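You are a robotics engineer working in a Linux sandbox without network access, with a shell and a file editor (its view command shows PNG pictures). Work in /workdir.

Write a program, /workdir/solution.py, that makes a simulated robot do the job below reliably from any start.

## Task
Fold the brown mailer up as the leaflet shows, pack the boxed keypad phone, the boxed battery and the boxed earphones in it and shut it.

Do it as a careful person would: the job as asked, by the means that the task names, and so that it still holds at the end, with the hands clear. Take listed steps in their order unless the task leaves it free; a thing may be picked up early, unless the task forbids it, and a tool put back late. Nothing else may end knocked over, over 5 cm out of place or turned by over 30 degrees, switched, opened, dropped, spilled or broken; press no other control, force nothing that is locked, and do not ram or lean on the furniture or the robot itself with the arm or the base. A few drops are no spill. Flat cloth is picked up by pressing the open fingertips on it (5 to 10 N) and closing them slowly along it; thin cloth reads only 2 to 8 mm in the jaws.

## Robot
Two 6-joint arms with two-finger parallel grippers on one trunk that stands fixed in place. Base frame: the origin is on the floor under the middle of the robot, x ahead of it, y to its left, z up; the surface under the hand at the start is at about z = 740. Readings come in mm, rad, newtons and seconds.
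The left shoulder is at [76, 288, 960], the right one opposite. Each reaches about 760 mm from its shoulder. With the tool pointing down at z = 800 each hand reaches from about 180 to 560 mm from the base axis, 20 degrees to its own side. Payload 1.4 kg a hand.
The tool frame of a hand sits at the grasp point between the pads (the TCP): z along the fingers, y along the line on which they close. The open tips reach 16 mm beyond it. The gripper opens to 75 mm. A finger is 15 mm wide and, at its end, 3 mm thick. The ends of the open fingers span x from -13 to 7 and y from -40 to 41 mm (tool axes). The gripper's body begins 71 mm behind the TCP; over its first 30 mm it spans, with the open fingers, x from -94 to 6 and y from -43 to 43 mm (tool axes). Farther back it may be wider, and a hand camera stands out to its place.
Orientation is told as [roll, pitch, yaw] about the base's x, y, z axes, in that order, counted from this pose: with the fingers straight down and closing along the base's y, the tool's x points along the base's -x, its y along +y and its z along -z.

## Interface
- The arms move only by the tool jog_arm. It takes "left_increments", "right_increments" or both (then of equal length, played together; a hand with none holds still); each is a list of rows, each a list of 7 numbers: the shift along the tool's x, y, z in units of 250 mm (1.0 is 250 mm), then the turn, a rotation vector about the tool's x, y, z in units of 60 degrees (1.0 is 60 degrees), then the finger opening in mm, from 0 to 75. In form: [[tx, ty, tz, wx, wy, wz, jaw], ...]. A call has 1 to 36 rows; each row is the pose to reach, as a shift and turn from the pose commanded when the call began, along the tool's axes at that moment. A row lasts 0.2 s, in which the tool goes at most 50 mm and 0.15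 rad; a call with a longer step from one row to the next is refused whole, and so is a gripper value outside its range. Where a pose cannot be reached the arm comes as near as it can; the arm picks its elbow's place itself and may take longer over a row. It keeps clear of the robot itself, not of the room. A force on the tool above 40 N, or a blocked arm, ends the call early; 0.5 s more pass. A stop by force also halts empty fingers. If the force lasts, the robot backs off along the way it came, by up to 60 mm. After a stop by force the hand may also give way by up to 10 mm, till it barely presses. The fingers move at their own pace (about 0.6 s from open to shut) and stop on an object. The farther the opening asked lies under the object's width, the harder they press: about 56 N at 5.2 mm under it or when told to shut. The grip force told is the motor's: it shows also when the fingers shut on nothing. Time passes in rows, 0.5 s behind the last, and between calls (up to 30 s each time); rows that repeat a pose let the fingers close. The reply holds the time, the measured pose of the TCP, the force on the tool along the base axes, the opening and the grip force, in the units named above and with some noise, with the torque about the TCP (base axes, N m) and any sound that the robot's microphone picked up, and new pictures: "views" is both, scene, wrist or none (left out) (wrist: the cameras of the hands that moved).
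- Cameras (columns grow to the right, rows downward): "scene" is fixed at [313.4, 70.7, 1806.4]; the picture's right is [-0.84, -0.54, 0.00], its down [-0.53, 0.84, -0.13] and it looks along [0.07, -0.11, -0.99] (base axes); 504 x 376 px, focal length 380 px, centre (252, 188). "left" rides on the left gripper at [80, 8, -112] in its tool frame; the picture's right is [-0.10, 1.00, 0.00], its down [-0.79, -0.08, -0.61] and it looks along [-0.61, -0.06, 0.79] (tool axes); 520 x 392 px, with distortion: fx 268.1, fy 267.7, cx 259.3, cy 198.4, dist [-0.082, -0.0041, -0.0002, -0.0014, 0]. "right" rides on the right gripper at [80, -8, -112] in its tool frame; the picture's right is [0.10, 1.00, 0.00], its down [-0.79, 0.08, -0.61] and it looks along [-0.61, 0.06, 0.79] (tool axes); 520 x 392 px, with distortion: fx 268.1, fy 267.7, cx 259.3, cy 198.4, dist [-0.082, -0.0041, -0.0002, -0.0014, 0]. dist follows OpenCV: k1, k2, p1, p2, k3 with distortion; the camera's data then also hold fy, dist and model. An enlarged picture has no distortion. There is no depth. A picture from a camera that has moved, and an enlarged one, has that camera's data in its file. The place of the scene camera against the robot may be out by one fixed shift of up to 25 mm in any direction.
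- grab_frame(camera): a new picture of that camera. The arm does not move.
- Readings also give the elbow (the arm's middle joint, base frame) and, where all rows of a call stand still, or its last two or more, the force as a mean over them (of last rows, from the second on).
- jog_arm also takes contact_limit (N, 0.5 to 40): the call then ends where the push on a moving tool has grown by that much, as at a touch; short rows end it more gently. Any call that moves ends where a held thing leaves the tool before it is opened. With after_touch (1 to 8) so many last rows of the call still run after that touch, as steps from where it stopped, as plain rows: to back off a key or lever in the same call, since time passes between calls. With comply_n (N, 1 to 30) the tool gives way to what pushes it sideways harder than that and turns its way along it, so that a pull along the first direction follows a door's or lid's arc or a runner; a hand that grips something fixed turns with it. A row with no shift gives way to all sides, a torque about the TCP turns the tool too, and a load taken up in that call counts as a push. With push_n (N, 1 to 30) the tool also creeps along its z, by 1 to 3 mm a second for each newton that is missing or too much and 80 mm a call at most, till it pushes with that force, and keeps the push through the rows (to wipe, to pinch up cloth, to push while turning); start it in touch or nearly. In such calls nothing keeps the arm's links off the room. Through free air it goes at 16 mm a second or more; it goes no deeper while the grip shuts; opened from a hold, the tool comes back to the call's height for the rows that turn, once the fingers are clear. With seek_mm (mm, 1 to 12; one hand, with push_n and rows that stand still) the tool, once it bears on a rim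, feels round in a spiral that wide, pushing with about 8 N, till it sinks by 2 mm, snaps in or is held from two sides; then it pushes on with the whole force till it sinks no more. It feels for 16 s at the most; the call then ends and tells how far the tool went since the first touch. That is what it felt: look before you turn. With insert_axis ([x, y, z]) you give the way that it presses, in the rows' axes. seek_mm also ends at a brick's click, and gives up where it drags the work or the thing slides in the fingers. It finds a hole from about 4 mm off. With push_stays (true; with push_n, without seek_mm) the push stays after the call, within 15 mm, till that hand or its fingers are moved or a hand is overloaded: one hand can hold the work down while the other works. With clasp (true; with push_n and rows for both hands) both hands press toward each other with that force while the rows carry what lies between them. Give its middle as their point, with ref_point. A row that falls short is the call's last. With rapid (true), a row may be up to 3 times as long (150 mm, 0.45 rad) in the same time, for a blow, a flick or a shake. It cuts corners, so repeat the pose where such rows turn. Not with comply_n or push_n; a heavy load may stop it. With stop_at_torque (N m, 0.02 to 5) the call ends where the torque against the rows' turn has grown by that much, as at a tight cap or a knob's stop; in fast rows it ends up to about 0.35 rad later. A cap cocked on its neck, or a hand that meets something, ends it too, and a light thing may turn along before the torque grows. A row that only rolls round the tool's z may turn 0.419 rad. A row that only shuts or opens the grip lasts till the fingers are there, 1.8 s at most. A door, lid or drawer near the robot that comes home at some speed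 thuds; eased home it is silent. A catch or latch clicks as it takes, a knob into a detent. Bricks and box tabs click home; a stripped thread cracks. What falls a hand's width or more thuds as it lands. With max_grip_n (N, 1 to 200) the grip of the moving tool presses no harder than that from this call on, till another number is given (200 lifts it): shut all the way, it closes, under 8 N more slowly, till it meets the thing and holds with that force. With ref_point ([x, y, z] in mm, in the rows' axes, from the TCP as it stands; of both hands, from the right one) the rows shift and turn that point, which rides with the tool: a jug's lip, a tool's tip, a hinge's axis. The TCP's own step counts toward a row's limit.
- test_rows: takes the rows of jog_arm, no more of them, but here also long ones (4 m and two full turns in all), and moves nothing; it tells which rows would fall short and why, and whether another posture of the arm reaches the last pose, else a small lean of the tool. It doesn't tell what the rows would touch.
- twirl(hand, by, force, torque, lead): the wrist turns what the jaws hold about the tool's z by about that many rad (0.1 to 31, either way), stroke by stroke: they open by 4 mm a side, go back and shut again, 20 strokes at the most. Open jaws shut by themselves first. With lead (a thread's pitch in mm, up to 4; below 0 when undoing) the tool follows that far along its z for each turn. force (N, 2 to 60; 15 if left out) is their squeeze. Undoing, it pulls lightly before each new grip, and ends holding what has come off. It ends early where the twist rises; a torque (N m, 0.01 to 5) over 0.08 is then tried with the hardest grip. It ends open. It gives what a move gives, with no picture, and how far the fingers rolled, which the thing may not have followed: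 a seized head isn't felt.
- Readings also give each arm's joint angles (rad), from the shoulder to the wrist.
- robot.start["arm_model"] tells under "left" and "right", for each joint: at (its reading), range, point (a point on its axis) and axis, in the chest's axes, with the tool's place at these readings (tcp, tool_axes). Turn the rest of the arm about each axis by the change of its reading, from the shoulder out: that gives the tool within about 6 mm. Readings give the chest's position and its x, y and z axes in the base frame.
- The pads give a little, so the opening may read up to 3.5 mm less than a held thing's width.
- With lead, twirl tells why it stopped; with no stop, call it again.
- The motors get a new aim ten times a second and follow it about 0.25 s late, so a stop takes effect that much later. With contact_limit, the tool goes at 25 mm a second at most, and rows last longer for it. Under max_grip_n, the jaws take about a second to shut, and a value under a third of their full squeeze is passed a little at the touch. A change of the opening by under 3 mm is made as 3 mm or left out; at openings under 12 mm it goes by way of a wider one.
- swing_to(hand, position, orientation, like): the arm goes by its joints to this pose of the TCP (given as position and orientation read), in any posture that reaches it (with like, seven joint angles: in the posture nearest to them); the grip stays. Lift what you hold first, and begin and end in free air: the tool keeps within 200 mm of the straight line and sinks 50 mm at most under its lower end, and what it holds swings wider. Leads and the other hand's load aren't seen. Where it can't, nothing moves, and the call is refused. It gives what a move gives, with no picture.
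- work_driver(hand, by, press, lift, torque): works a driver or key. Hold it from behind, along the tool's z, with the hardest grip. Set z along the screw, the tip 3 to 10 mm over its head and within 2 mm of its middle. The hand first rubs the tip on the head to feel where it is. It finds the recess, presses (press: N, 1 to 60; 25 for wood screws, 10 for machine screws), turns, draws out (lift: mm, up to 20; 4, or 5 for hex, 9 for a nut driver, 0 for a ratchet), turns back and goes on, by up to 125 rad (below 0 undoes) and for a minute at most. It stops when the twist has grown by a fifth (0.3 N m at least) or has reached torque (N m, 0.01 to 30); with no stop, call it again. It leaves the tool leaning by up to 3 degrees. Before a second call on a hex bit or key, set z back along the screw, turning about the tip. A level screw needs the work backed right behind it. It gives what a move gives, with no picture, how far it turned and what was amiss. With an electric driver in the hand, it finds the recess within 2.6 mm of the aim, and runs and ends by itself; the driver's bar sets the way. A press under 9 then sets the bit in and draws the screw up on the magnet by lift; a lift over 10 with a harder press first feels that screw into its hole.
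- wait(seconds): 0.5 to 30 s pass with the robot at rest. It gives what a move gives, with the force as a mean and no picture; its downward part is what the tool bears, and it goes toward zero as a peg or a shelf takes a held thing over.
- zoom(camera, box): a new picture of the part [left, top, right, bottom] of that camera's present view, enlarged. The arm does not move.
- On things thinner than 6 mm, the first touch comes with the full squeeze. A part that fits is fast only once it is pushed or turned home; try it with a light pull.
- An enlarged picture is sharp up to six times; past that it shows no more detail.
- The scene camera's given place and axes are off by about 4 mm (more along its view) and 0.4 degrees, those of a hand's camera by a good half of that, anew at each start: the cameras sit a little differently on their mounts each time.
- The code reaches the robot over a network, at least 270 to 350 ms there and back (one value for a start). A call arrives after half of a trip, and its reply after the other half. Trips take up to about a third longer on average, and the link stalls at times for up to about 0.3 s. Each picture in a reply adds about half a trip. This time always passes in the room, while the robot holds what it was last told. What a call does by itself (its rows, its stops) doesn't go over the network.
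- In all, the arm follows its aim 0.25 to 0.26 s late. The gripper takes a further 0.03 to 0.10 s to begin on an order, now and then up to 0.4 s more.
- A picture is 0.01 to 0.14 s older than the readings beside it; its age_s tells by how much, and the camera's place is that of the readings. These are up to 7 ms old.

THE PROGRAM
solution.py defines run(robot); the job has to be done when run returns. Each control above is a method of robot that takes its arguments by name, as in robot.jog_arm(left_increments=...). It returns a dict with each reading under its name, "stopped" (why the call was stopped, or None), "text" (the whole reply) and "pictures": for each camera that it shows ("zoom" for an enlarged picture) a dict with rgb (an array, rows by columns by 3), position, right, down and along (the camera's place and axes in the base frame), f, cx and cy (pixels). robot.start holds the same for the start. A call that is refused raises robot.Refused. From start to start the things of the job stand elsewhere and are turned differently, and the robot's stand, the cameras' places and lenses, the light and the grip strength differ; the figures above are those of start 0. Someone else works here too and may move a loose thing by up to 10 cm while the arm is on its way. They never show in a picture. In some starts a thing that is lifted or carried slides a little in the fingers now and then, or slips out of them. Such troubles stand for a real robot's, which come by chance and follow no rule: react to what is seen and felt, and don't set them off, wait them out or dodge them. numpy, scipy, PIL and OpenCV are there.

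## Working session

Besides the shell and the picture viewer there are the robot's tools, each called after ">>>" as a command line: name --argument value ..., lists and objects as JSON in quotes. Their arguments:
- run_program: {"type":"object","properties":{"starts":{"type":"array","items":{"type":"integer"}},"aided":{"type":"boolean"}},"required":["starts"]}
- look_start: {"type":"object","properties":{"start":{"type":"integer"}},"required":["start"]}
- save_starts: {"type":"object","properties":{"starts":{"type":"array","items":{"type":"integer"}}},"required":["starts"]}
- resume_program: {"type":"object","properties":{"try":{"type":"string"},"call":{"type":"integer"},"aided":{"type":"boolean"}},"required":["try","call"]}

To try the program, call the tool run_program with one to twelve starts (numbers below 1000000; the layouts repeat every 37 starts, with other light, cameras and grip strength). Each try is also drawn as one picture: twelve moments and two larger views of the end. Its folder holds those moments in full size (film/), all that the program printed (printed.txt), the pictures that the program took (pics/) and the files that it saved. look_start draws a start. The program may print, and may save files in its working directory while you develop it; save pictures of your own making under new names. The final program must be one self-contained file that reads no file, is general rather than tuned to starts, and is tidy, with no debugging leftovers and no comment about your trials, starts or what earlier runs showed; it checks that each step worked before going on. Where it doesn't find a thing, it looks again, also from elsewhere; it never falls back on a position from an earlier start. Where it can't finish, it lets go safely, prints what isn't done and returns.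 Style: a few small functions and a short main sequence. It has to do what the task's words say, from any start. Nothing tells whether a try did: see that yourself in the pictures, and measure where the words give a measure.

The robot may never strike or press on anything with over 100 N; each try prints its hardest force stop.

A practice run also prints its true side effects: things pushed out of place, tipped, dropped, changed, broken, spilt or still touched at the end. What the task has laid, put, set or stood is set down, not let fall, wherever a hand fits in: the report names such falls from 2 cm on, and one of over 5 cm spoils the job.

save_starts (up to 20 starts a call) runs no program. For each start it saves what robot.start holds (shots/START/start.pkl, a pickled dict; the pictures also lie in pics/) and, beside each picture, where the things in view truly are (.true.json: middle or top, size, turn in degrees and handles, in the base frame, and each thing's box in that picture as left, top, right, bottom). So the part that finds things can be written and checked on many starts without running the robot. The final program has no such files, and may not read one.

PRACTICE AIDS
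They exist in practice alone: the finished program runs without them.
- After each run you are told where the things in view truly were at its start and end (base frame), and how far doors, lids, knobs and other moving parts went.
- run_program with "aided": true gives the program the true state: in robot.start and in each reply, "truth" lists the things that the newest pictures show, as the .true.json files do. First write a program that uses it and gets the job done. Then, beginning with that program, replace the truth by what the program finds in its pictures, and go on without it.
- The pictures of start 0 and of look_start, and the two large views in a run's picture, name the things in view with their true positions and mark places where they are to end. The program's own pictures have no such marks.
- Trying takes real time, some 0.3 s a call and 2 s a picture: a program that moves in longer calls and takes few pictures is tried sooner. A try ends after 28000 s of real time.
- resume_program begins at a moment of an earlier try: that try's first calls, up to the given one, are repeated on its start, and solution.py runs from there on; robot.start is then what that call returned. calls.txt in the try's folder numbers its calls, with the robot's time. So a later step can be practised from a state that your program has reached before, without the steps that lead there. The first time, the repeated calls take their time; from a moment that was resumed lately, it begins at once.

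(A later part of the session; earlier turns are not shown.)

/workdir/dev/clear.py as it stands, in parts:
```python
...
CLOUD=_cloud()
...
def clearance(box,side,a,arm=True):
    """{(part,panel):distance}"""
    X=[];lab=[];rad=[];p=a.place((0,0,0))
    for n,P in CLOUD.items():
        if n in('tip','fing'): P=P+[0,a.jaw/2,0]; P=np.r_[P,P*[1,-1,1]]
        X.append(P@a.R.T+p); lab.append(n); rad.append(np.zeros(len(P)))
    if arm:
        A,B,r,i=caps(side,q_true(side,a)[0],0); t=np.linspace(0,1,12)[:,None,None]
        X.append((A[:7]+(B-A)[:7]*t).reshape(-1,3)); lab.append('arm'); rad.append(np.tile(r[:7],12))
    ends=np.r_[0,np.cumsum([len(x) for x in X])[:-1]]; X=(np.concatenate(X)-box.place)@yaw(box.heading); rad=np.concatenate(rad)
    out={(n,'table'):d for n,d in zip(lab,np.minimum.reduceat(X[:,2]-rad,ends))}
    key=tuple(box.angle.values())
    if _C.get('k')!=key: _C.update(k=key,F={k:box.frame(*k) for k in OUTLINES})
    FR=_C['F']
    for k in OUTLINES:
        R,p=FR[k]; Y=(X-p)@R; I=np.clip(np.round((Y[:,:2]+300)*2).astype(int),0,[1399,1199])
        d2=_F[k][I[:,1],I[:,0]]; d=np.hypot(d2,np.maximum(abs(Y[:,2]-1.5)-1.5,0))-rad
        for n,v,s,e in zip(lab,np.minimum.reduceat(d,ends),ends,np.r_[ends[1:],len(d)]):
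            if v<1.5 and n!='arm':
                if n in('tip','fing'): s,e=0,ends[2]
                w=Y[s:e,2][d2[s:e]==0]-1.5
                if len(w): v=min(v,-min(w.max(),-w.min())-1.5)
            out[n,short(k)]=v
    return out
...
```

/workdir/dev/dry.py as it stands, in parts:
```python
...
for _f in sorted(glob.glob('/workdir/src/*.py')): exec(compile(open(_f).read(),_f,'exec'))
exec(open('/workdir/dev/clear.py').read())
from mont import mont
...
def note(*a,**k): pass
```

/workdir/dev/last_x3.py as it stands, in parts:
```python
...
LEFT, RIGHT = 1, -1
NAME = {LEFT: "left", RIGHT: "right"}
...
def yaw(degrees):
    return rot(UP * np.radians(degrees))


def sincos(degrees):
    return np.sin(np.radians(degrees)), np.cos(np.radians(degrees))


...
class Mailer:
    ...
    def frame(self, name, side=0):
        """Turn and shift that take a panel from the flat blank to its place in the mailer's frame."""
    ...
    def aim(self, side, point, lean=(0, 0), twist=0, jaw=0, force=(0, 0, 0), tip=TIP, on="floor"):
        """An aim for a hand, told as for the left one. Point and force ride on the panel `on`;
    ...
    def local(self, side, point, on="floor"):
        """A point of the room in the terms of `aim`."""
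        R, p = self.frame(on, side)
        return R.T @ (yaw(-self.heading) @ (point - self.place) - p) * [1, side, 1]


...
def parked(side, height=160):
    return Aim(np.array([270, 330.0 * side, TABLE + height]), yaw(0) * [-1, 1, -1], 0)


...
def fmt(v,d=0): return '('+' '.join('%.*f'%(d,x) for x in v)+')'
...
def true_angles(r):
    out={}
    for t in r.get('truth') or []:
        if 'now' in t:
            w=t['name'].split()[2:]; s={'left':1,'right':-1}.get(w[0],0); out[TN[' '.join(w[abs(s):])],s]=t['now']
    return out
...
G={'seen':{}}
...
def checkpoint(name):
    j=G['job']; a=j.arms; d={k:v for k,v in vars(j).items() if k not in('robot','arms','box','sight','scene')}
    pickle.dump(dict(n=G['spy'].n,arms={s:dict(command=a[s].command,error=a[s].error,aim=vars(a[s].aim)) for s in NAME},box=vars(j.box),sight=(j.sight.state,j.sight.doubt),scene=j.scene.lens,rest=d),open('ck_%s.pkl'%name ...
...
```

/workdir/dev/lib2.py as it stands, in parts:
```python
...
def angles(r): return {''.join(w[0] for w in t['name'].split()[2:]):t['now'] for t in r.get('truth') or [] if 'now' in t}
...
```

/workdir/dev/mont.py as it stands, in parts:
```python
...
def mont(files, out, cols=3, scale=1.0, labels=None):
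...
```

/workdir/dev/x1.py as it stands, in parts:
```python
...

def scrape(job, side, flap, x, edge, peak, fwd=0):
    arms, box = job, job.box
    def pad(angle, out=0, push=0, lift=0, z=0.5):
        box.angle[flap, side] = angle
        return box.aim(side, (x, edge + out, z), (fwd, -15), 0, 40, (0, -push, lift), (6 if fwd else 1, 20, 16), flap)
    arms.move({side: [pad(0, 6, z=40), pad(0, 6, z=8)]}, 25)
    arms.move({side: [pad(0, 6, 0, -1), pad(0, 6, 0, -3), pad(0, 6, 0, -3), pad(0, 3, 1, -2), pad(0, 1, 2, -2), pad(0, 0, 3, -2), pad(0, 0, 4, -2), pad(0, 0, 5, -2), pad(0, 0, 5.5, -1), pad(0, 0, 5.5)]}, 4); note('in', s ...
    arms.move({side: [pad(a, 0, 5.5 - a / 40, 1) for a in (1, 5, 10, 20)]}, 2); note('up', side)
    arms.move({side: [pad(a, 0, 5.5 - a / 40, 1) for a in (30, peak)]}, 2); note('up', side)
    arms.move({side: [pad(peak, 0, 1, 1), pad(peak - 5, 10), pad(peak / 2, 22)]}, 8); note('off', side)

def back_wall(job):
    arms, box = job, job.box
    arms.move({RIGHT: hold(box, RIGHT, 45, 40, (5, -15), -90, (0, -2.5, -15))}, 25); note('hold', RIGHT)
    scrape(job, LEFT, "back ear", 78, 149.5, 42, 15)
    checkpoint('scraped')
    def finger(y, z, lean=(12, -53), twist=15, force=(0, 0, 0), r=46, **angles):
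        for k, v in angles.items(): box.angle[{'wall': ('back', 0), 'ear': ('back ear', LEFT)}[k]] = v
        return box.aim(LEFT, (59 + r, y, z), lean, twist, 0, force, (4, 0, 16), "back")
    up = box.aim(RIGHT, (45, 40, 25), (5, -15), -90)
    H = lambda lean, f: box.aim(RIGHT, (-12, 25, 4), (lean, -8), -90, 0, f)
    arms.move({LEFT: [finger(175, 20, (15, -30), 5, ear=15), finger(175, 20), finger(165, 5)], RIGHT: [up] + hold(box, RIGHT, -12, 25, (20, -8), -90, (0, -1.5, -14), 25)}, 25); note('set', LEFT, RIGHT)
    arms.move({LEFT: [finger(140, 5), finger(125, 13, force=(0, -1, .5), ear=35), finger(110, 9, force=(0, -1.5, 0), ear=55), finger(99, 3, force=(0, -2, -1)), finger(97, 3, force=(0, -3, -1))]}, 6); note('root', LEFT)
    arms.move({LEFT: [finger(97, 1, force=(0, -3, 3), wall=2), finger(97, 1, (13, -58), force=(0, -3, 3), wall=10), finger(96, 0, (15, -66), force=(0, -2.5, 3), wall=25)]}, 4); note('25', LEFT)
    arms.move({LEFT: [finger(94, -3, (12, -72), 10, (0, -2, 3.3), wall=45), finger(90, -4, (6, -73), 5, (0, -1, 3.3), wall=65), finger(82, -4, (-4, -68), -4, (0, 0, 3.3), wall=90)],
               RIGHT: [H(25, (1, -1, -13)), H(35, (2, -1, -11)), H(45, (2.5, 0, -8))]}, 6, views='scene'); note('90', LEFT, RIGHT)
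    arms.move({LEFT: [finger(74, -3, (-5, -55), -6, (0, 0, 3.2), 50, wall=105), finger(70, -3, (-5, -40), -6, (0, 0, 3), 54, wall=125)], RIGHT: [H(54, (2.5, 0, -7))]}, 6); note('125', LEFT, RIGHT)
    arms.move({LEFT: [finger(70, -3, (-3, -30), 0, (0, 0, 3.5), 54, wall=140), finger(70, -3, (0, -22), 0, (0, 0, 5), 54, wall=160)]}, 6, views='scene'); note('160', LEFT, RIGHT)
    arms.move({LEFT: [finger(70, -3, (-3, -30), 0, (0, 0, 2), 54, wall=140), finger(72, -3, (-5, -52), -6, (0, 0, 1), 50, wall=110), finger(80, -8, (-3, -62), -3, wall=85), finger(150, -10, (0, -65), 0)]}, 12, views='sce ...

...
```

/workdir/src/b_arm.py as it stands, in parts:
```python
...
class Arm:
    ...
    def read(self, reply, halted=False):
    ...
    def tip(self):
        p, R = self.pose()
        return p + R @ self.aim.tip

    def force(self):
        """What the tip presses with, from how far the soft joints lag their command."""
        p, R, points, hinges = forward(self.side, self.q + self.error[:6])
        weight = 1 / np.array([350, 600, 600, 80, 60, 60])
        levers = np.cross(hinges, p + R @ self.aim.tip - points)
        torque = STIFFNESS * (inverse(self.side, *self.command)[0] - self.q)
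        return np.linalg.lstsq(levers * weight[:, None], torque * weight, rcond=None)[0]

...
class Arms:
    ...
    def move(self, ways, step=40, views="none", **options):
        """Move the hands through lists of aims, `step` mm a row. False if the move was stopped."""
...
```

>>> resume_program --try "023_start30" --call 19 --aided true

```text
start 30: the program ran to its end; ended at 164 s after 53 calls; force stops 0; side effects: post mailer is still touched; picture: runs/026_start30/film.png
truly, at the start (base frame, mm): brown mailer middle [409.0, -78.0, 741.0], turned -84.0 degrees; boxed keypad phone middle [569.0, 327.0, 749.0], turned 131.0 degrees; brown mailer inside top [413.0, -78.0, 743.0], turned -84.0 degrees; boxed battery middle [599.0, -274.0, 748.0], turned 30.0 degrees; boxed earphones middle [608.0, -383.0, 748.0], turned -61.0 degrees; brown mailer left front ear middle [308.0, 34.0, 741.0], turned to -0.0 degrees (shut 90.0, open 0.0); brown mailer left outer wall middle [396.0, 51.0, 741.0], turned to -0.0 degrees (shut 90.0, open 0.0); brown mailer left wall top middle [393.0, 86.0, 741.0], turned to 0.0 degrees (shut 90.0, open 0.0); brown mailer left inner wall middle [390.0, 120.0, 741.0], turned to 0.0 degrees (shut 90.0, open 0.0); brown mailer front wall middle [319.0, -87.0, 741.0], turned to 0.0 degrees (shut 90.0, open 0.0); brown mailer left back ear middle [486.0, 51.0, 741.0], turned to 0.0 degrees (shut 90.0, open 0.0); brown mailer back wall middle [499.0, -70.0, 741.0], turned to -0.0 degrees (shut 90.0, open 0.0); brown mailer right front ear middle [332.0, -208.0, 741.0], turned to -0.0 degrees (shut 90.0, open 0.0); brown mailer right outer wall middle [421.0, -208.0, 741.0], turned to -0.0 degrees (shut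 90.0, open 0.0); brown mailer left lid wing middle [577.0, 49.0, 741.0], turned to 0.0 degrees (shut 90.0, open 0.0); brown mailer right inner wall middle [428.0, -277.0, 741.0], turned to 0.0 degrees (shut 90.0, open 0.0)
truly, at the end (base frame, mm): brown mailer middle [412.0, -14.0, 741.0], turned -91.0 degrees; boxed keypad phone middle [569.0, 327.0, 749.0], turned 131.0 degrees; brown mailer inside top [416.0, -14.0, 743.0], turned -91.0 degrees; boxed battery middle [599.0, -274.0, 748.0], turned 30.0 degrees; boxed earphones middle [608.0, -383.0, 748.0], turned -61.0 degrees; brown mailer left back ear middle [502.0, 106.0, 742.0], turned to 0.7 degrees (shut 90.0, open 0.0); brown mailer back wall middle [502.0, -15.0, 741.0], turned to 0.0 degrees (shut 90.0, open 0.0); brown mailer left wall top middle [414.0, 151.0, 742.0], turned to 0.1 degrees (shut 90.0, open 0.0); brown mailer left outer wall middle [413.0, 116.0, 742.0], turned to 0.0 degrees (shut 90.0, open 0.0); brown mailer right back ear middle [499.0, -136.0, 742.0], turned to 0.0 degrees (shut 90.0, open 0.0); brown mailer right outer wall middle [410.0, -144.0, 742.0], turned to 0.1 degrees (shut 90.0, open 0.0); brown mailer left inner wall middle [414.0, 185.0, 742.0], turned to -0.0 degrees (shut 90.0, open 0.0); brown mailer left lid wing middle [593.0, 94.0, 742.0], turned to 0.0 degrees (shut 90.0, open 0.0); brown mailer right wall top middle [409.0, -179.0, 742.0], turned to -0.0 degrees (shut 90.0, open 0.0); brown mailer front wall middle [321.0, -13.0, 742.0], turned to 0.0 degrees (shut 90.0, open 0.0); brown mailer lid middle [591.0, -17.0, 742.0], turned to -0.0 degrees (shut 90.0, open 0.0)
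truly, parts that move: brown mailer left front ear turns from 90 (shut) to 0 (open) degrees: -0 at the start, -0 to -0 on the way, 0 at the end; brown mailer left outer wall turns from 90 (shut) to 0 (open) degrees: -0 at the start, -0 to 0.1 on the way, 0 at the end; brown mailer left wall top turns from 90 (shut) to 0 (open) degrees: 0 at the start, 0 to 0.2 on the way, 0.1 at the end; brown mailer left inner wall turns from 90 (shut) to 0 (open) degrees: 0 at the start, 0 to 0 on the way, -0 at the end; brown mailer front wall turns from 90 (shut) to 0 (open) degrees: 0 at the start, 0 to 0.1 on the way, 0 at the end; brown mailer left back ear turns from 90 (shut) to 0 (open) degrees: 0 at the start, 0 to 9.2 on the way, 0.7 at the end; brown mailer back wall turns from 90 (shut) to 0 (open) degrees: -0 at the start, -0 to -0 on the way, 0 at the end; brown mailer right front ear turns from 90 (shut) to 0 (open) degrees: -0 at the start, -0 to -0 on the way, 0 at the end
20 hold r(40 39 2) F(0.2 -2.1 -14.3) M(411 -14) h0 t0 
push 5.5 lean 15 15 t0 (75.9 144.6 0.7) F (-0.1 -4.4 1.2) ang [5.9, 6.0, 6.1, 6.1] z (7.3 7.3 7.3 7.3) rest 0.4
push 3 lean 15 15 t0 (76.7 145.9 0.5) F (-0.1 -2.0 2.1) ang [4.9, 5.0, 5.0, 5.1] z (6.2 6.2 6.2 6.3) rest 0.7
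push 5.5 lean 15 0 t0 (80.6 144.5 0.8) F (-0.2 -4.3 1.2) ang [6.1, 6.2, 6.3, 6.4] z (6.8 7.1 7.1 7.2) rest 0.4
push 3 lean 15 0 t0 (80.7 145.5 0.8) F (-0.3 -2.2 0.8) ang [9.1, 9.1, 9.2, 9.2] z (9.4 9.7 9.7 9.8) rest 0.3
push 5.5 lean 5 0 t0 (80.6 143.8 0.4) F (-0.0 -4.6 1.2) ang [5.3, 5.3, 5.4, 5.5] z (6.5 6.6 6.6 6.7) rest 0.6
push 5.5 lean 30 0 t0 (80.3 144.6 1.3) F (-0.3 -4.3 0.8) ang [7.3, 7.3, 7.4, 7.5] z (8.4 8.6 8.6 8.7) rest 0.3
push 8 lean 15 0 t0 (80.0 142.9 1.2) F (-0.5 -6.4 1.5) ang [3.7, 3.8, 3.9, 4.0] z (5.4 5.3 5.4 5.5) rest 0.7
72 end M(412 -14) h-1 t0
```

```bash
cd /workdir && ls runs/026_start30/pics | head; cat dev/mont.py; python - <<'E'
import sys,glob,cv2; sys.path.insert(0,'dev')
from mont import mont
mont([cv2.imread(f) for f in sorted(glob.glob('runs/026_start30/pics/*zoom*.png'))][:2],'dev/a.png',2)
E
```

```text
029_left.json
029_left.png
029_right.json
029_right.png
029_scene.json
029_scene.png
035_zoom.json
035_zoom.png
037_zoom.json
037_zoom.png
import cv2, numpy as np, sys
def mont(files, out, cols=3, scale=1.0, labels=None):
    ims=[cv2.imread(f) if isinstance(f,str) else f for f in files]
    ims=[cv2.resize(i,None,fx=scale,fy=scale,interpolation=cv2.INTER_CUBIC if scale>1 else cv2.INTER_AREA) for i in ims]
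    h=max(i.shape[0] for i in ims); w=max(i.shape[1] for i in ims)
    rows=(len(ims)+cols-1)//cols
    M=np.zeros((rows*h,cols*w,3),np.uint8)
    for k,i in enumerate(ims):
        r,c=divmod(k,cols); M[r*h:r*h+i.shape[0],c*w:c*w+i.shape[1]]=i
        if labels: cv2.putText(M,str(labels[k]),(c*w+4,r*h+16),0,0.55,(0,255,255),2)
    cv2.imwrite(out,M)
```

View /workdir/dev/a.png

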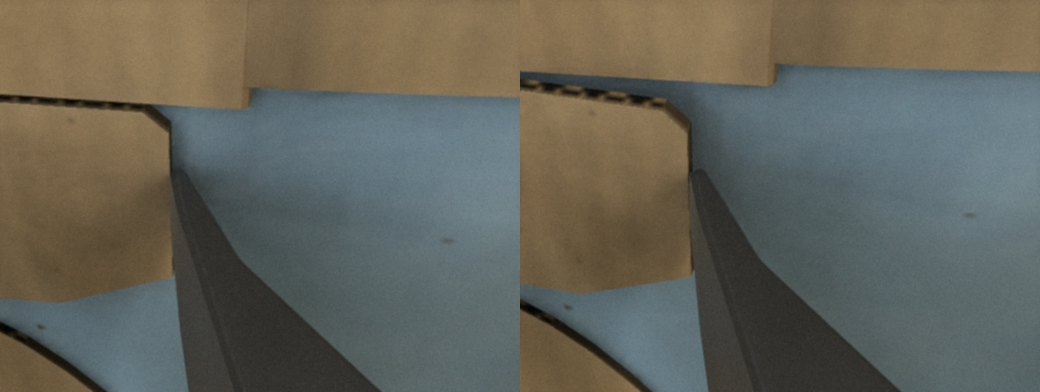

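```bash
cd /workdir && cat > dev/x5.py <<'E'
def hold(box, side, x, y, lean, twist, force, height=50):
    return [box.aim(side, (x, y, z), lean, twist, 0, f) for z, f in ((height, (0, 0, 0)), (14, (0, 0, 0)), (5, np.multiply(force, 0.1)), (5, force))]
def trial(job,side,flap,push,lean,fwd,x,steps,step=2,zoom=False,lift=1):
    box=job.box
    ang=lambda: true_angles(G['spy'].last).get((flap,side),-1)
    def pad(angle, out=0, push=0, lift=0, z=0.5):
        box.angle[flap, side] = angle
        return box.aim(side, (x, 149.5 + out, z), (fwd, -lean), 0, 40, (0, -push, lift), (6 if fwd else 1, 20, 16), flap)
    job.move({side: [pad(0, 8, z=60), pad(0, 8, z=8)]}, 25,views='scene')
    job.move({side: [pad(0, 8, 0, -1), pad(0, 8, 0, -3), pad(0, 8, 0, -3), pad(0, 3, 1, -2), pad(0, 0, 2, -2), pad(0, 0, push*.7, -2), pad(0, 0, push, -2),pad(0, 0, push, -2)]}, 4)
    print(NAME[side],flap,'push',push,'lean',lean,fwd,'t0',fmt(box.local(side,job.arms[side].tip()),1))
    for way in steps:
        job.move({side: [pad(a, 0, push-a/40, lift) for a in way]}, step); a=ang(); box.angle[flap,side]=a; R=yaw(box.heading)@box.frame(flap,side)[0]
        print('   ',way[-1],a,fmt(box.local(side,job.arms[side].tip(),flap),1),fmt(R.T@job.arms[side].force()*[1,side,1],1))
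        if zoom: job.robot.zoom(camera=NAME[side],box=[270,135,350,195])
        if a<way[-1]-20: break
    peak=way[-1]
    job.move({side: [pad(peak, 0, 1, 1), pad(peak-5, 12), pad(peak/2,25),pad(0,25,z=80)]}, 12); print('    rest',ang())
def main(job):
    box=job.box
    job.move({RIGHT: hold(box, RIGHT, 45, 40, (5, -15), -90, (0, -2.5, -15))}, 25); note('hold', RIGHT)
    trial(job,LEFT,'back ear',5.5,15,15,78,[(1,5,10),(15,),(20,),(25,),(30,),(36,),(42,)],zoom=True)
    trial(job,LEFT,'front ear',3.5,15,0,-83,[(1,10,20),(30,42)],4)
    job.move({RIGHT:[box.aim(RIGHT,(45,40,40),(5,-15),-90),parked(RIGHT)]})
    job.move({LEFT: hold(box, LEFT, 45, 40, (5, -15), -90, (0, -2.5, -15))}, 25)
    trial(job,RIGHT,'back ear',3.5,25,15,78,[(1,10,20),(30,42)],4)
    trial(job,RIGHT,'front ear',5.5,25,0,-83,[(1,10,20),(30,42)],4,lift=.5)
RESUME=('023_start30','placed')
E
./mk x5
```

```text
(no output)
```

>>> resume_program --try "023_start30" --call 19 --aided true

```text
start 30: the program ran to its end; ended at 138 s after 35 calls; force stops 0; side effects: post mailer is still touched; picture: runs/027_start30/film.png
truly, at the start (base frame, mm): brown mailer middle [409.0, -78.0, 741.0], turned -84.0 degrees; boxed keypad phone middle [569.0, 327.0, 749.0], turned 131.0 degrees; brown mailer inside top [413.0, -78.0, 743.0], turned -84.0 degrees; boxed battery middle [599.0, -274.0, 748.0], turned 30.0 degrees; boxed earphones middle [608.0, -383.0, 748.0], turned -61.0 degrees; brown mailer left front ear middle [308.0, 34.0, 741.0], turned to -0.0 degrees (shut 90.0, open 0.0); brown mailer left outer wall middle [396.0, 51.0, 741.0], turned to -0.0 degrees (shut 90.0, open 0.0); brown mailer left wall top middle [393.0, 86.0, 741.0], turned to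 0.0 degrees (shut 90.0, open 0.0); brown mailer left inner wall middle [390.0, 120.0, 741.0], turned to 0.0 degrees (shut 90.0, open 0.0); brown mailer front wall middle [319.0, -87.0, 741.0], turned to 0.0 degrees (shut 90.0, open 0.0); brown mailer left back ear middle [486.0, 51.0, 741.0], turned to 0.0 degrees (shut 90.0, open 0.0); brown mailer back wall middle [499.0, -70.0, 741.0], turned to -0.0 degrees (shut 90.0, open 0.0); brown mailer right front ear middle [332.0, -208.0, 741.0], turned to -0.0 degrees (shut 90.0, open 0.0); brown mailer right outer wall middle [421.0, -208.0, 741.0], turned to -0.0 degrees (shut 90.0, open 0.0); brown mailer left lid wing middle [577.0, 49.0, 741.0], turned to 0.0 degrees (shut 90.0, open 0.0); brown mailer right inner wall middle [428.0, -277.0, 741.0], turned to 0.0 degrees (shut 90.0, open 0.0)
truly, at the end (base frame, mm): brown mailer middle [409.0, -14.0, 741.0], turned -91.0 degrees; boxed keypad phone middle [569.0, 327.0, 749.0], turned 131.0 degrees; brown mailer inside top [413.0, -14.0, 743.0], turned -91.0 degrees; boxed battery middle [599.0, -274.0, 748.0], turned 30.0 degrees; boxed earphones middle [608.0, -383.0, 748.0], turned -61.0 degrees; brown mailer back wall middle [500.0, -15.0, 741.0], turned to 0.0 degrees (shut 90.0, open 0.0); brown mailer left back ear middle [500.0, 106.0, 746.0], turned to 10.5 degrees (shut 90.0, open 0.0); brown mailer left outer wall middle [411.0, 116.0, 741.0], turned to 0.0 degrees (shut 90.0, open 0.0); brown mailer right front ear middle [318.0, -134.0, 742.0], turned to 0.9 degrees (shut 90.0, open 0.0); brown mailer left wall top middle [412.0, 151.0, 742.0], turned to 0.1 degrees (shut 90.0, open 0.0); brown mailer right wall top middle [407.0, -179.0, 742.0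], turned to -0.0 degrees (shut 90.0, open 0.0); brown mailer right outer wall middle [408.0, -144.0, 742.0], turned to 0.1 degrees (shut 90.0, open 0.0); brown mailer right inner wall middle [406.0, -213.0, 742.0], turned to 0.0 degrees (shut 90.0, open 0.0); brown mailer front wall middle [319.0, -12.0, 742.0], turned to 0.0 degrees (shut 90.0, open 0.0); brown mailer lid middle [589.0, -16.0, 742.0], turned to -0.0 degrees (shut 90.0, open 0.0); brown mailer left front ear middle [322.0, 109.0, 742.0], turned to 0.0 degrees (shut 90.0, open 0.0)
truly, parts that move: brown mailer left front ear turns from 90 (shut) to 0 (open) degrees: -0 at the start, -0 to -0 on the way, 0 at the end; brown mailer left outer wall turns from 90 (shut) to 0 (open) degrees: -0 at the start, -0 to 0.1 on the way, 0 at the end; brown mailer left wall top turns from 90 (shut) to 0 (open) degrees: 0 at the start, 0 to 0.2 on the way, 0.1 at the end; brown mailer left inner wall turns from 90 (shut) to 0 (open) degrees: 0 at the start, 0 to 0 on the way, -0 at the end; brown mailer front wall turns from 90 (shut) to 0 (open) degrees: 0 at the start, 0 to 0.1 on the way, 0 at the end; brown mailer left back ear turns from 90 (shut) to 0 (open) degrees: 0 at the start, 0 to 30.5 on the way, 10.5 at the end; brown mailer back wall turns from 90 (shut) to 0 (open) degrees: -0 at the start, -0 to -0 on the way, 0 at the end; brown mailer right front ear turns from 90 (shut) to 0 (open) degrees: -0 at the start, -0 to 0.9 on the way, 0.9 at the end
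20 hold r(40 39 2) F(0.3 -2.1 -14.4) M(411 -14) h0 t0 
left back ear push 5.5 lean 15 15 t0 (75.3 144.8 0.9)
    10 6.4 (75.9 144.7 2.1) (-0.1 -4.0 1.6)
    15 9.2 (75.8 144.9 2.2) (-0.5 -3.5 2.3)
    20 13.6 (75.9 145.3 2.8) (-0.3 -3.4 2.0)
    25 17.9 (75.9 145.4 3.4) (-0.6 -3.2 2.2)
    30 23.4 (75.6 145.4 3.4) (-0.4 -3.2 1.8)
    36 24.8 (75.7 145.4 3.9) (-0.9 -2.2 2.5)
    42 30.5 (75.6 145.8 4.0) (-0.7 -2.4 2.3)
    rest 10.5
left front ear push 3.5 lean 15 0 t0 (-82.0 146.8 0.8)
    20 -0.0 (-79.5 135.0 21.2) (-0.1 -0.7 0.7)
    42 -0.0 (-80.5 125.1 37.3) (-0.0 0.3 0.9)
    rest -0.0
right back ear push 3.5 lean 25 15 t0 (75.3 145.3 1.2)
    20 0.0 (74.4 136.5 18.3) (-0.0 -0.7 0.9)
    42 0.0 (74.7 124.2 35.9) (-0.3 0.6 0.5)
    rest 0.0
right front ear push 5.5 lean 25 0 t0 (-82.2 144.9 1.9)
    20 0.9 (-79.7 131.4 21.2) (-0.0 -0.2 1.2)
    42 0.9 (-82.0 125.4 36.4) (-0.1 0.6 0.9)
    rest 0.9
```

```bash
cd /workdir && python - <<'E'
import sys,glob,cv2,numpy as np; sys.path.insert(0,'dev')
from mont import mont
I=[cv2.imread(f) for f in sorted(glob.glob('runs/027_start30/pics/*zoom*.png'))]
I=[np.uint8(255*(i[30:330,130:400]/255.)**.6) for i in I]
mont([I[k] for k in (0,2,4,6)],'dev/a.png',4,1.2)
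E
```

```text
(no output)
```

View /workdir/dev/a.png

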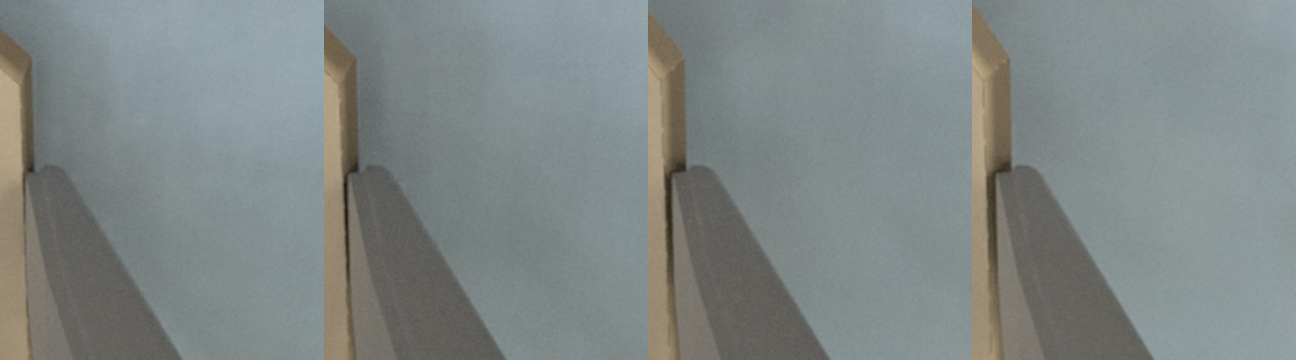

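```bash
cd /workdir && cat > dev/x5.py <<'E'
def hold(box, side, x, y, lean, twist, force, height=50):
    return [box.aim(side, (x, y, z), lean, twist, 0, f) for z, f in ((height, (0, 0, 0)), (14, (0, 0, 0)), (5, np.multiply(force, 0.1)), (5, force))]
def trial(job,side,flap,push,lean,fwd,x,steps,step=2,edge=149.5,lift=1,hx=45):
    box=job.box
    job.move({-side: [box.aim(-side,(hx,40,70),(5,-15),-90)]+hold(box, -side, hx, 40, (5, -15), -90, (0, -3, -17))}, 25)
    ang=lambda: true_angles(G['spy'].last).get((flap,side),-1)
    def pad(angle, out=0, push=0, lift=0, z=0.5):
        box.angle[flap, side] = angle
        return box.aim(side, (x, edge + out, z), (fwd, -lean), 0, 40, (0, -push, lift), (6 if fwd else 1, 20, 16), flap)
    job.move({side: [pad(0, 8, z=60), pad(0, 8, z=8)]}, 25,views='scene')
    job.move({side: [pad(0, 8, 0, -1), pad(0, 8, 0, -3), pad(0, 8, 0, -3), pad(0, 3, 1, -2), pad(0, 0, 2, -2), pad(0, 0, push*.7, -2), pad(0, 0, push, -2),pad(0, 0, push, -2)]}, 4)
    print(NAME[side],flap,'push',push,'lean',lean,fwd,'step',step,'t0',fmt(box.local(side,job.arms[side].tip()),1))
    job.move({side:[pad(0,0,push,f) for f in np.arange(-1.5,1.1,.5)]})
    for way in steps:
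        job.move({side: [pad(a, 0, push, lift) for a in way]}, step); a=ang(); box.angle[flap,side]=a; R=yaw(box.heading)@box.frame(flap,side)[0]
        print('   ',way[-1],a,fmt(box.local(side,job.arms[side].tip(),flap),1),fmt(R.T@job.arms[side].force()*[1,side,1],1),true_angles(G['spy'].last).get(('inner',side)) if flap=='outer' else '')
        if a<way[-1]-20: break
    peak=way[-1]
    job.move({side: [pad(peak, 0, 1, 1), pad(peak-5, 12), pad(peak/2,25),pad(0,25,z=80)]}, 12); note('    rest %g'%ang())
    job.move({-side:[box.aim(-side,(hx,40,12),(5,-15),-90),box.aim(-side,(hx,40,70),(5,-15),-90)]})
def main(job):
    trial(job,LEFT,'back ear',8,4,0,83,[(5,15),(30,42)])
    trial(job,LEFT,'front ear',8,4,0,-83,[(5,15),(30,42)],4,hx=-45)
    trial(job,LEFT,'outer',7,4,0,0,[(3,8),(15,22)],3,229+2,hx=0)
    job.move({s:[parked(s)] for s in NAME})
    trial(job,RIGHT,'back ear',8,-4,0,83,[(5,15),(30,42)])
    trial(job,RIGHT,'front ear',8,12,0,-83,[(5,15),(30,42)],hx=-45)
    trial(job,RIGHT,'outer',5,4,0,0,[(3,8),(15,22)],3,229,hx=0)
RESUME=('023_start30','placed')
E
sed -i 's/229+2/229/' dev/x5.py; ./mk x5
```

```text
(no output)
```

>>> resume_program --try "023_start30" --call 19 --aided true

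```text
start 30: the program ran to its end; ended at 207 s after 49 calls; force stops 0; side effects: none; picture: runs/028_start30/film.png
truly, at the start (base frame, mm): brown mailer middle [409.0, -78.0, 741.0], turned -84.0 degrees; boxed keypad phone middle [569.0, 327.0, 749.0], turned 131.0 degrees; brown mailer inside top [413.0, -78.0, 743.0], turned -84.0 degrees; boxed battery middle [599.0, -274.0, 748.0], turned 30.0 degrees; boxed earphones middle [608.0, -383.0, 748.0], turned -61.0 degrees; brown mailer left front ear middle [308.0, 34.0, 741.0], turned to -0.0 degrees (shut 90.0, open 0.0); brown mailer left outer wall middle [396.0, 51.0, 741.0], turned to -0.0 degrees (shut 90.0, open 0.0); brown mailer left wall top middle [393.0, 86.0, 741.0], turned to 0.0 degrees (shut 90.0, open 0.0); brown mailer left inner wall middle [390.0, 120.0, 741.0], turned to 0.0 degrees (shut 90.0, open 0.0); brown mailer front wall middle [319.0, -87.0, 741.0], turned to 0.0 degrees (shut 90.0, open 0.0); brown mailer left back ear middle [486.0, 51.0, 741.0], turned to 0.0 degrees (shut 90.0, open 0.0); brown mailer back wall middle [499.0, -70.0, 741.0], turned to -0.0 degrees (shut 90.0, open 0.0); brown mailer right front ear middle [332.0, -208.0, 741.0], turned to -0.0 degrees (shut 90.0, open 0.0); brown mailer right outer wall middle [421.0, -208.0, 741.0], turned to -0.0 degrees (shut 90.0, open 0.0); brown mailer left lid wing middle [577.0, 49.0, 741.0], turned to 0.0 degrees (shut 90.0, open 0.0); brown mailer right inner wall middle [428.0, -277.0, 741.0], turned to 0.0 degrees (shut 90.0, open 0.0)
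truly, at the end (base frame, mm): brown mailer middle [411.0, -14.0, 741.0], turned -91.0 degrees; boxed keypad phone middle [569.0, 327.0, 749.0], turned 131.0 degrees; brown mailer inside top [415.0, -14.0, 743.0], turned -91.0 degrees; boxed battery middle [599.0, -274.0, 748.0], turned 30.0 degrees; boxed earphones middle [608.0, -383.0, 748.0], turned -61.0 degrees; brown mailer right inner wall middle [409.0, -213.0, 742.0], turned to -0.4 degrees (shut 90.0, open 0.0); brown mailer right wall top middle [409.0, -179.0, 742.0], turned to -0.5 degrees (shut 90.0, open 0.0); brown mailer left outer wall middle [412.0, 116.0, 742.0], turned to 0.6 degrees (shut 90.0, open 0.0); brown mailer front wall middle [321.0, -13.0, 742.0], turned to 0.0 degrees (shut 90.0, open 0.0); brown mailer back wall middle [502.0, -15.0, 741.0], turned to 0.0 degrees (shut 90.0, open 0.0); brown mailer left front ear middle [323.0, 107.0, 748.0], turned to 14.1 degrees (shut 90.0, open 0.0); brown mailer right outer wall middle [410.0, -144.0, 742.0], turned to 0.4 degrees (shut 90.0, open 0.0); brown mailer left back ear middle [501.0, 106.0, 746.0], turned to 9.2 degrees (shut 90.0, open 0.0); brown mailer left wall top middle [413.0, 151.0, 742.0], turned to -0.6 degrees (shut 90.0, open 0.0); brown mailer right front ear middle [321.0, -134.0, 747.0], turned to 13.0 degrees (shut 90.0, open 0.0); brown mailer right back ear middle [499.0, -136.0, 741.0], turned to 0.0 degrees (shut 90.0, open 0.0)
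truly, parts that move: brown mailer left front ear turns from 90 (shut) to 0 (open) degrees: -0 at the start, -0 to 37.4 on the way, 14.1 at the end; brown mailer left outer wall turns from 90 (shut) to 0 (open) degrees: -0 at the start, -0 to 7.8 on the way, 0.6 at the end; brown mailer left wall top turns from 90 (shut) to 0 (open) degrees: 0 at the start, -0.7 to 14 on the way, -0.6 at the end; brown mailer left inner wall turns from 90 (shut) to 0 (open) degrees: 0 at the start, -0.8 to 13.4 on the way, -0.7 at the end; brown mailer front wall turns from 90 (shut) to 0 (open) degrees: 0 at the start, 0 to 0.3 on the way, 0 at the end; brown mailer left back ear turns from 90 (shut) to 0 (open) degrees: 0 at the start, 0 to 28.1 on the way, 9.2 at the end; brown mailer back wall turns from 90 (shut) to 0 (open) degrees: -0 at the start, -0 to -0 on the way, 0 at the end; brown mailer right front ear turns from 90 (shut) to 0 (open) degrees: -0 at the start, -0 to 34.8 on the way, 13 at the end
left back ear push 8 lean 4 0 step 2 t0 (83.5 143.0 0.9)
    15 5.8 (84.0 142.8 2.4) (-0.3 -6.4 2.2) 
    42 28.1 (84.2 143.7 4.0) (-0.5 -6.0 1.9) 
26     rest 9.2 M(411 -14) h-1 t0 beL=9.2
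left front ear push 8 lean 4 0 step 4 t0 (-80.2 144.9 0.8)
    15 10.6 (-80.0 145.1 1.9) (-0.1 -6.6 2.7) 
    42 37.4 (-80.2 146.3 3.5) (-0.2 -6.6 1.7) 
34     rest 14.1  feL=14.1
left outer push 7 lean 4 0 step 3 t0 (0.0 224.2 -0.1)
    8 3.7 (0.3 223.9 8.0) (-0.1 -5.8 2.0) 3.1
    22 7.8 (0.3 218.2 30.7) (-0.2 -5.4 0.8) 13.4
42     rest 0.7  
right back ear push 8 lean -4 0 step 2 t0 (87.6 113.9 3.6)
    15 0.0 (88.5 99.7 9.8) (-0.3 -0.4 1.2) 
    42 0.0 (86.7 93.3 25.9) (-0.3 0.2 -0.3) 
51     rest 0  
right front ear push 8 lean 12 0 step 2 t0 (-81.9 143.8 1.4)
    15 11.0 (-81.6 144.4 3.0) (-0.0 -6.1 2.0) 
    42 34.8 (-81.7 145.5 4.8) (-0.2 -5.3 2.2) 
59     rest 13  feR=13
right outer push 5 lean 4 0 step 3 t0 (0.4 224.5 -0.3)
    8 4.5 (0.5 224.0 8.4) (0.3 -4.0 0.6) 3.1
    22 10.3 (1.0 220.6 25.1) (0.2 -3.7 1.1) 10.5
67     rest 0.4
```

```bash
cd /workdir && python - <<'E'
s=open('dev/x1.py').read()
a=s.index("def scrape("); b=s.index("def back_wall(")
s=s[:a]+'''def scrape(job, side, flap, x, edge, peak, push=8):
    box = job.box
    def pad(angle, out=0, push=0, lift=0, z=0.5):
        box.angle[flap, side] = angle
        return box.aim(side, (x, edge + out, z), (0, -7), 0, 70, (0, -push, lift), (1, 35, 16), flap)
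    job.move({side: [pad(0, 8, z=50), pad(0, 8, z=8)]}, 25)
    job.move({side: [pad(0, 8, 0, -1), pad(0, 8, 0, -3), pad(0, 8, 0, -3), pad(0, 3, 1, -2), pad(0, 0, 2, -2), pad(0, 0, push, -2)]
              + [pad(0, 0, push, lift) for lift in np.arange(-2, 1.1, 0.5)]}, 4)
    job.move({side: [pad(a, 0, push, 1) for a in np.linspace(5, peak, 5)]}, 3); note('up', side)
    job.move({side: [pad(peak, 0, 1, 1), pad(peak - 5, 12), pad(peak / 2, 25)]}, 10); note('off', side)

'''+s[b:]
s=s.replace('scrape(job, LEFT, "back ear", 78, 149.5, 42, 15)','scrape(job, LEFT, "back ear", 83, 149.5, 48)').replace("(0, -2.5, -15))","(0, -3, -17))")
s=s.replace("    checkpoint('scraped')\n","    checkpoint('scraped')\n    back_wall2(job)\ndef back_wall2(job):\n    arms, box = job, job.box\n")
open('dev/x1.py','w').write(s)
E
./dry x1 at=400,-11,0 | head -4; ./mk x1
```

```text
scrape:16 gap30[15,5]@12 l.tip-beL=-2@4
scrape:18 gap14[15,5]@4 l.tip-beL=-3@0
scrape:19 gap29[15,5]@0 l.tip-beL=-2@0
back_wall2:35 l.tip-beL=-4@4 l.fing-beL=-4@4
```

```bash
cd /workdir && sed -i 's/(0, -7), 0, 70, (0, -push, lift), (1, 35, 16)/(0, -8), 0, 56, (0, -push, lift), (1, 28, 16)/; s/RIGHT, 45, 40, (5, -15)/RIGHT, 45, 48, (5, -15)/; s/(45, 40, 25)/(45, 48, 25)/' dev/x1.py && ./mk x1
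```

```text
(no output)
```

>>> resume_program --try "023_start30" --call 19 --aided true

```text
start 30: the program ran to its end; ended at 99 s after 12 calls; force stops 0; side effects: post mailer is still touched; picture: runs/029_start30/film.png
truly, at the start (base frame, mm): brown mailer middle [409.0, -78.0, 741.0], turned -84.0 degrees; boxed keypad phone middle [569.0, 327.0, 749.0], turned 131.0 degrees; brown mailer inside top [413.0, -78.0, 743.0], turned -84.0 degrees; boxed battery middle [599.0, -274.0, 748.0], turned 30.0 degrees; boxed earphones middle [608.0, -383.0, 748.0], turned -61.0 degrees; brown mailer left front ear middle [308.0, 34.0, 741.0], turned to -0.0 degrees (shut 90.0, open 0.0); brown mailer left outer wall middle [396.0, 51.0, 741.0], turned to -0.0 degrees (shut 90.0, open 0.0); brown mailer left wall top middle [393.0, 86.0, 741.0], turned to 0.0 degrees (shut 90.0, open 0.0); brown mailer left inner wall middle [390.0, 120.0, 741.0], turned to 0.0 degrees (shut 90.0, open 0.0); brown mailer front wall middle [319.0, -87.0, 741.0], turned to 0.0 degrees (shut 90.0, open 0.0); brown mailer left back ear middle [486.0, 51.0, 741.0], turned to 0.0 degrees (shut 90.0, open 0.0); brown mailer back wall middle [499.0, -70.0, 741.0], turned to -0.0 degrees (shut 90.0, open 0.0); brown mailer right front ear middle [332.0, -208.0, 741.0], turned to -0.0 degrees (shut 90.0, open 0.0); brown mailer right outer wall middle [421.0, -208.0, 741.0], turned to -0.0 degrees (shut 90.0, open 0.0); brown mailer left lid wing middle [577.0, 49.0, 741.0], turned to 0.0 degrees (shut 90.0, open 0.0); brown mailer right inner wall middle [428.0, -277.0, 741.0], turned to 0.0 degrees (shut 90.0, open 0.0)
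truly, at the end (base frame, mm): brown mailer middle [413.0, -16.0, 741.0], turned -92.0 degrees; boxed keypad phone middle [569.0, 327.0, 749.0], turned 131.0 degrees; brown mailer inside top [417.0, -16.0, 743.0], turned -92.0 degrees; boxed battery middle [599.0, -274.0, 748.0], turned 30.0 degrees; boxed earphones middle [608.0, -383.0, 748.0], turned -61.0 degrees; brown mailer left back ear middle [506.0, 93.0, 762.0], turned to 50.0 degrees (shut 90.0, open 0.0); brown mailer front wall middle [323.0, -12.0, 742.0], turned to 0.2 degrees (shut 90.0, open 0.0); brown mailer left wall top middle [419.0, 149.0, 742.0], turned to 0.1 degrees (shut 90.0, open 0.0); brown mailer left inner wall middle [420.0, 183.0, 742.0], turned to -0.0 degrees (shut 90.0, open 0.0); brown mailer left outer wall middle [418.0, 114.0, 741.0], turned to 0.0 degrees (shut 90.0, open 0.0); brown mailer right outer wall middle [408.0, -145.0, 742.0], turned to 0.1 degrees (shut 90.0, open 0.0); brown mailer right front ear middle [319.0, -133.0, 742.0], turned to 0.1 degrees (shut 90.0, open 0.0); brown mailer back wall middle [503.0, -19.0, 742.0], turned to 0.2 degrees (shut 90.0, open 0.0); brown mailer left lid wing middle [597.0, 88.0, 742.0], turned to 0.0 degrees (shut 90.0, open 0.0); brown mailer right wall top middle [406.0, -180.0, 742.0], turned to -0.0 degrees (shut 90.0, open 0.0); brown mailer right back ear middle [497.0, -140.0, 742.0], turned to 0.0 degrees (shut 90.0, open 0.0)
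truly, parts that move: brown mailer left front ear turns from 90 (shut) to 0 (open) degrees: -0 at the start, -0 to -0 on the way, 0 at the end; brown mailer left outer wall turns from 90 (shut) to 0 (open) degrees: -0 at the start, -0 to -0 on the way, 0 at the end; brown mailer left wall top turns from 90 (shut) to 0 (open) degrees: 0 at the start, 0 to 0.2 on the way, 0.1 at the end; brown mailer left inner wall turns from 90 (shut) to 0 (open) degrees: 0 at the start, 0 to 0 on the way, -0 at the end; brown mailer front wall turns from 90 (shut) to 0 (open) degrees: 0 at the start, 0 to 0.2 on the way, 0.2 at the end; brown mailer left back ear turns from 90 (shut) to 0 (open) degrees: 0 at the start, 0 to 97.1 on the way, 50 at the end; brown mailer back wall turns from 90 (shut) to 0 (open) degrees: -0 at the start, -0 to 7.2 on the way, 0.2 at the end; brown mailer right front ear turns from 90 (shut) to 0 (open) degrees: -0 at the start, -0 to 0.1 on the way, 0.1 at the end
20 hold r(40 47 2) F(0.1 -2.5 -16.1) M(411 -14) h0 t0 
23 up l(84 132 34) F(-0.2 -5.9 -3.0) w57 M(411 -14) h-1 t0 beL=37.4
24 off l(81 168 31) F(0.2 0.1 0.7) w56  beL=14.3
== checkpoint scraped 24 t=76
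25 set l(108 165 9) F(-0.4 -0.2 -0.1) r(-17 24 3) F(0.4 -1.0 -13.7)  
26 root l(103 97 4) F(0.2 -3.2 -1.2)  beL=51.3
27 25 l(102 97 14) F(-1.8 -1.9 4.4) M(412 -15) h-2 t0 beL=53.1 bac=7.2
28 90 l(53 81 49) F(-0.9 -0.6 -0.6) r(-14 27 4) F(3.1 -0.1 -7.8) M(413 -16) h-2 t0 beL=97.1 bac=0.2
29 125 l(13 73 38) F(-0.1 0.7 0.8) r(-12 27 5) F(2.4 -0.3 -6.7)  beL=50
30 160 l(-10 83 8) F(-0.0 -0.3 -0.7) r(-12 27 5) F(2.4 -0.3 -6.9)  
31 off l(74 149 49) F(-0.5 0.6 0.5) r(-11 26 5) F(2.4 -0.3 -6.9)  
== checkpoint back 31 t=98
```

```bash
cd /workdir && cat > dev/x6.py <<'E'
def hold(box, side, x, y, lean, twist, force, height=50):
    return [box.aim(side, (x, y, z), lean, twist, 0, f) for z, f in ((height, (0, 0, 0)), (14, (0, 0, 0)), (5, np.multiply(force, 0.1)), (5, force))]
def slant(lean,twist):
    s,c=sincos(twist); return (lean*s,-lean*c),twist
def pry(job):
    box=job.box
    def finger(y, z, lean=66, twist=35, force=(0, 0, 0), r=50, **angles):
        for k, v in angles.items(): box.angle[{'wall': ('back', 0), 'ear': ('back ear', LEFT)}[k]] = v
        return box.aim(LEFT, (59 + r, y, z), *slant(lean,twist), 75, force, (3, 37.5, 16), "back")
    job.move({LEFT: [finger(175, 30, 30, 15, r=30, ear=14), finger(170, 20, r=25), finger(160, 6, r=25)]}, 25); note('set', LEFT)
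    job.move({LEFT: [finger(145, 3, r=30,force=(0,0,-.5)), finger(120, 4, r=45, force=(0, -1, 0), ear=25), finger(103, 3, force=(0, -2, -.5)), finger(100, 3, force=(0, -4, 0))]}, 6); note('root', LEFT)
    job.move({LEFT: [finger(98, 2, force=(0, -4, 3), wall=3), finger(92, 0, force=(0, -4, 4), wall=10), finger(82, -1, force=(0, -3, 4), wall=20)]}, 3); note('20', LEFT)
    job.move({LEFT: [finger(82, -1, 70, 25, (0, -1, 4), wall=40, ear=35)]}, 6, views='scene'); note('40', LEFT, RIGHT)
    job.move({LEFT: [finger(82, -1, 72, 15, (0, -1, 4), wall=60, ear=40)]}, 6, views='scene'); note('60', LEFT, RIGHT)
    job.move({LEFT: [finger(82, -1, 70, 25, (0, 0, 0), wall=30,ear=30),finger(165, 5, 70, 25, ear=15,r=25),finger(185, 30, 60, 25,r=25)]}, 12, views='scene'); note('off', LEFT, RIGHT)
def PRE(job):
    job.move({RIGHT: hold(job.box, RIGHT, 45, 48, (5, -15), -90, (0, -3, -17)),LEFT:[job.box.aim(LEFT,(83,172,30),(0,-8),0,56,tip=(1,28,16))]})
def main(job):
    box=job.box
    job.move({RIGHT: [box.aim(RIGHT,(45,48,20),(5,-15),-90)]+hold(box, RIGHT, 10, 10, (15, -20), -90, (0, -3, -17),20)}, 25)
    pry(job); checkpoint('pried')
RESUME=('029_start30','scraped')
E
./dry x6 at=400,-11,0 show=14,19,21 scale=1.1
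```

```text
pry:11 l.fing-beL=-19@2 l.tip-beL=-19@3
pry:12 l.tip-beL=-19@0 l.fing-beL=-19@0 l.tip-bac=-8@2 l.fing-bac=-8@2
pry:13 l.tip-bac=-10@0 l.fing-bac=-10@0 l.fing-beL=-14@0 l.body-beL=7@0
pry:14 l.tip-bac=-9@0 l.fing-bac=-9@0 l.fing-beL=-8@0 l.fing-wL=-10@0 l.body-wL=6@0
pry:15 l.tip-bac=-9@0 l.fing-bac=-9@0 l.fing-beL=-8@0 l.body-beL=6@0 l.tip-beL=-6@1
rows 75 aims 24
```

```bash
cd /workdir && python - <<'E'
s=open('dev/clear.py').read()
s=s.replace("""                if n in('tip','fing'): s,e=0,ends[2]
                w=Y[s:e,2][d2[s:e]==0]-1.5
                if len(w): v=min(v,-min(w.max(),-w.min())-1.5)""","""                groups=[np.arange(s,e)]
                if n in('tip','fing'):
                    a1,a2=len(CLOUD['tip']),len(CLOUD['fing']); groups=[np.r_[j*a1:(j+1)*a1,2*a1+j*a2:2*a1+(j+1)*a2] for j in (0,1)]
                    if a.jaw<1: groups=[np.concatenate(groups)]
                for g in groups:
                    w=Y[g,2][d2[g]==0]-1.5
                    if len(w) and d[g[(g>=s)&(g<e)]].min()<1.5: v=min(v,-min(w.max(),-w.min())-1.5)""")
open('dev/clear.py','w').write(s)
E
./dry x6 at=400,-11,0 show=14,19 scale=1.1
```

```text
pry:11 l.fing-beL=-5@3 l.tip-beL=-5@3
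pry:12 l.tip-beL=-18@2 l.fing-beL=-18@2 l.tip-bac=-8@2 l.fing-bac=-8@2
pry:13 l.tip-bac=-10@0 l.fing-bac=-10@0 l.fing-beL=-14@0 l.body-beL=7@0
pry:14 l.tip-bac=-9@0 l.fing-bac=-9@0 l.fing-beL=-8@0 l.fing-wL=-10@0 l.body-wL=6@0
pry:15 l.tip-bac=-9@0 l.fing-bac=-9@0 l.fing-beL=-8@0 l.body-beL=6@0 l.tip-beL=-6@1
rows 75 aims 24
```

View /workdir/dev/a.png

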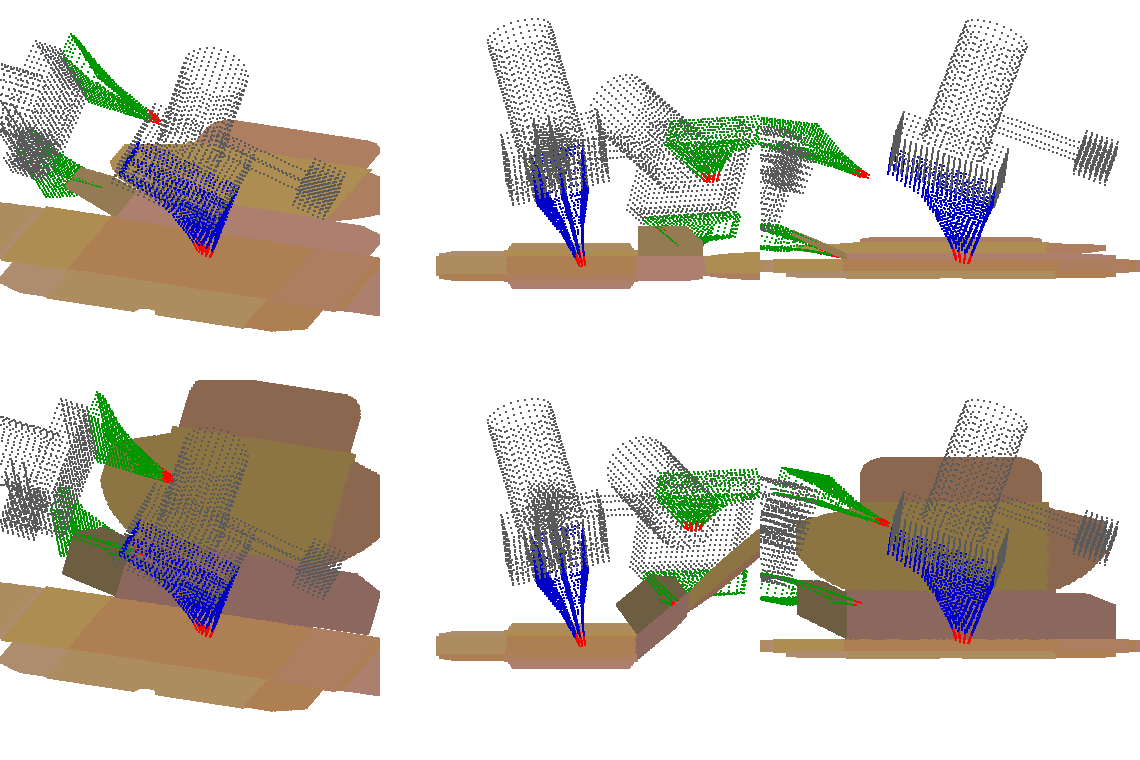

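```bash
cd /workdir && sed -i 's/finger(82, -1/finger(84, -4/g' dev/x6.py && ./mk x6
```

```text
(no output)
```

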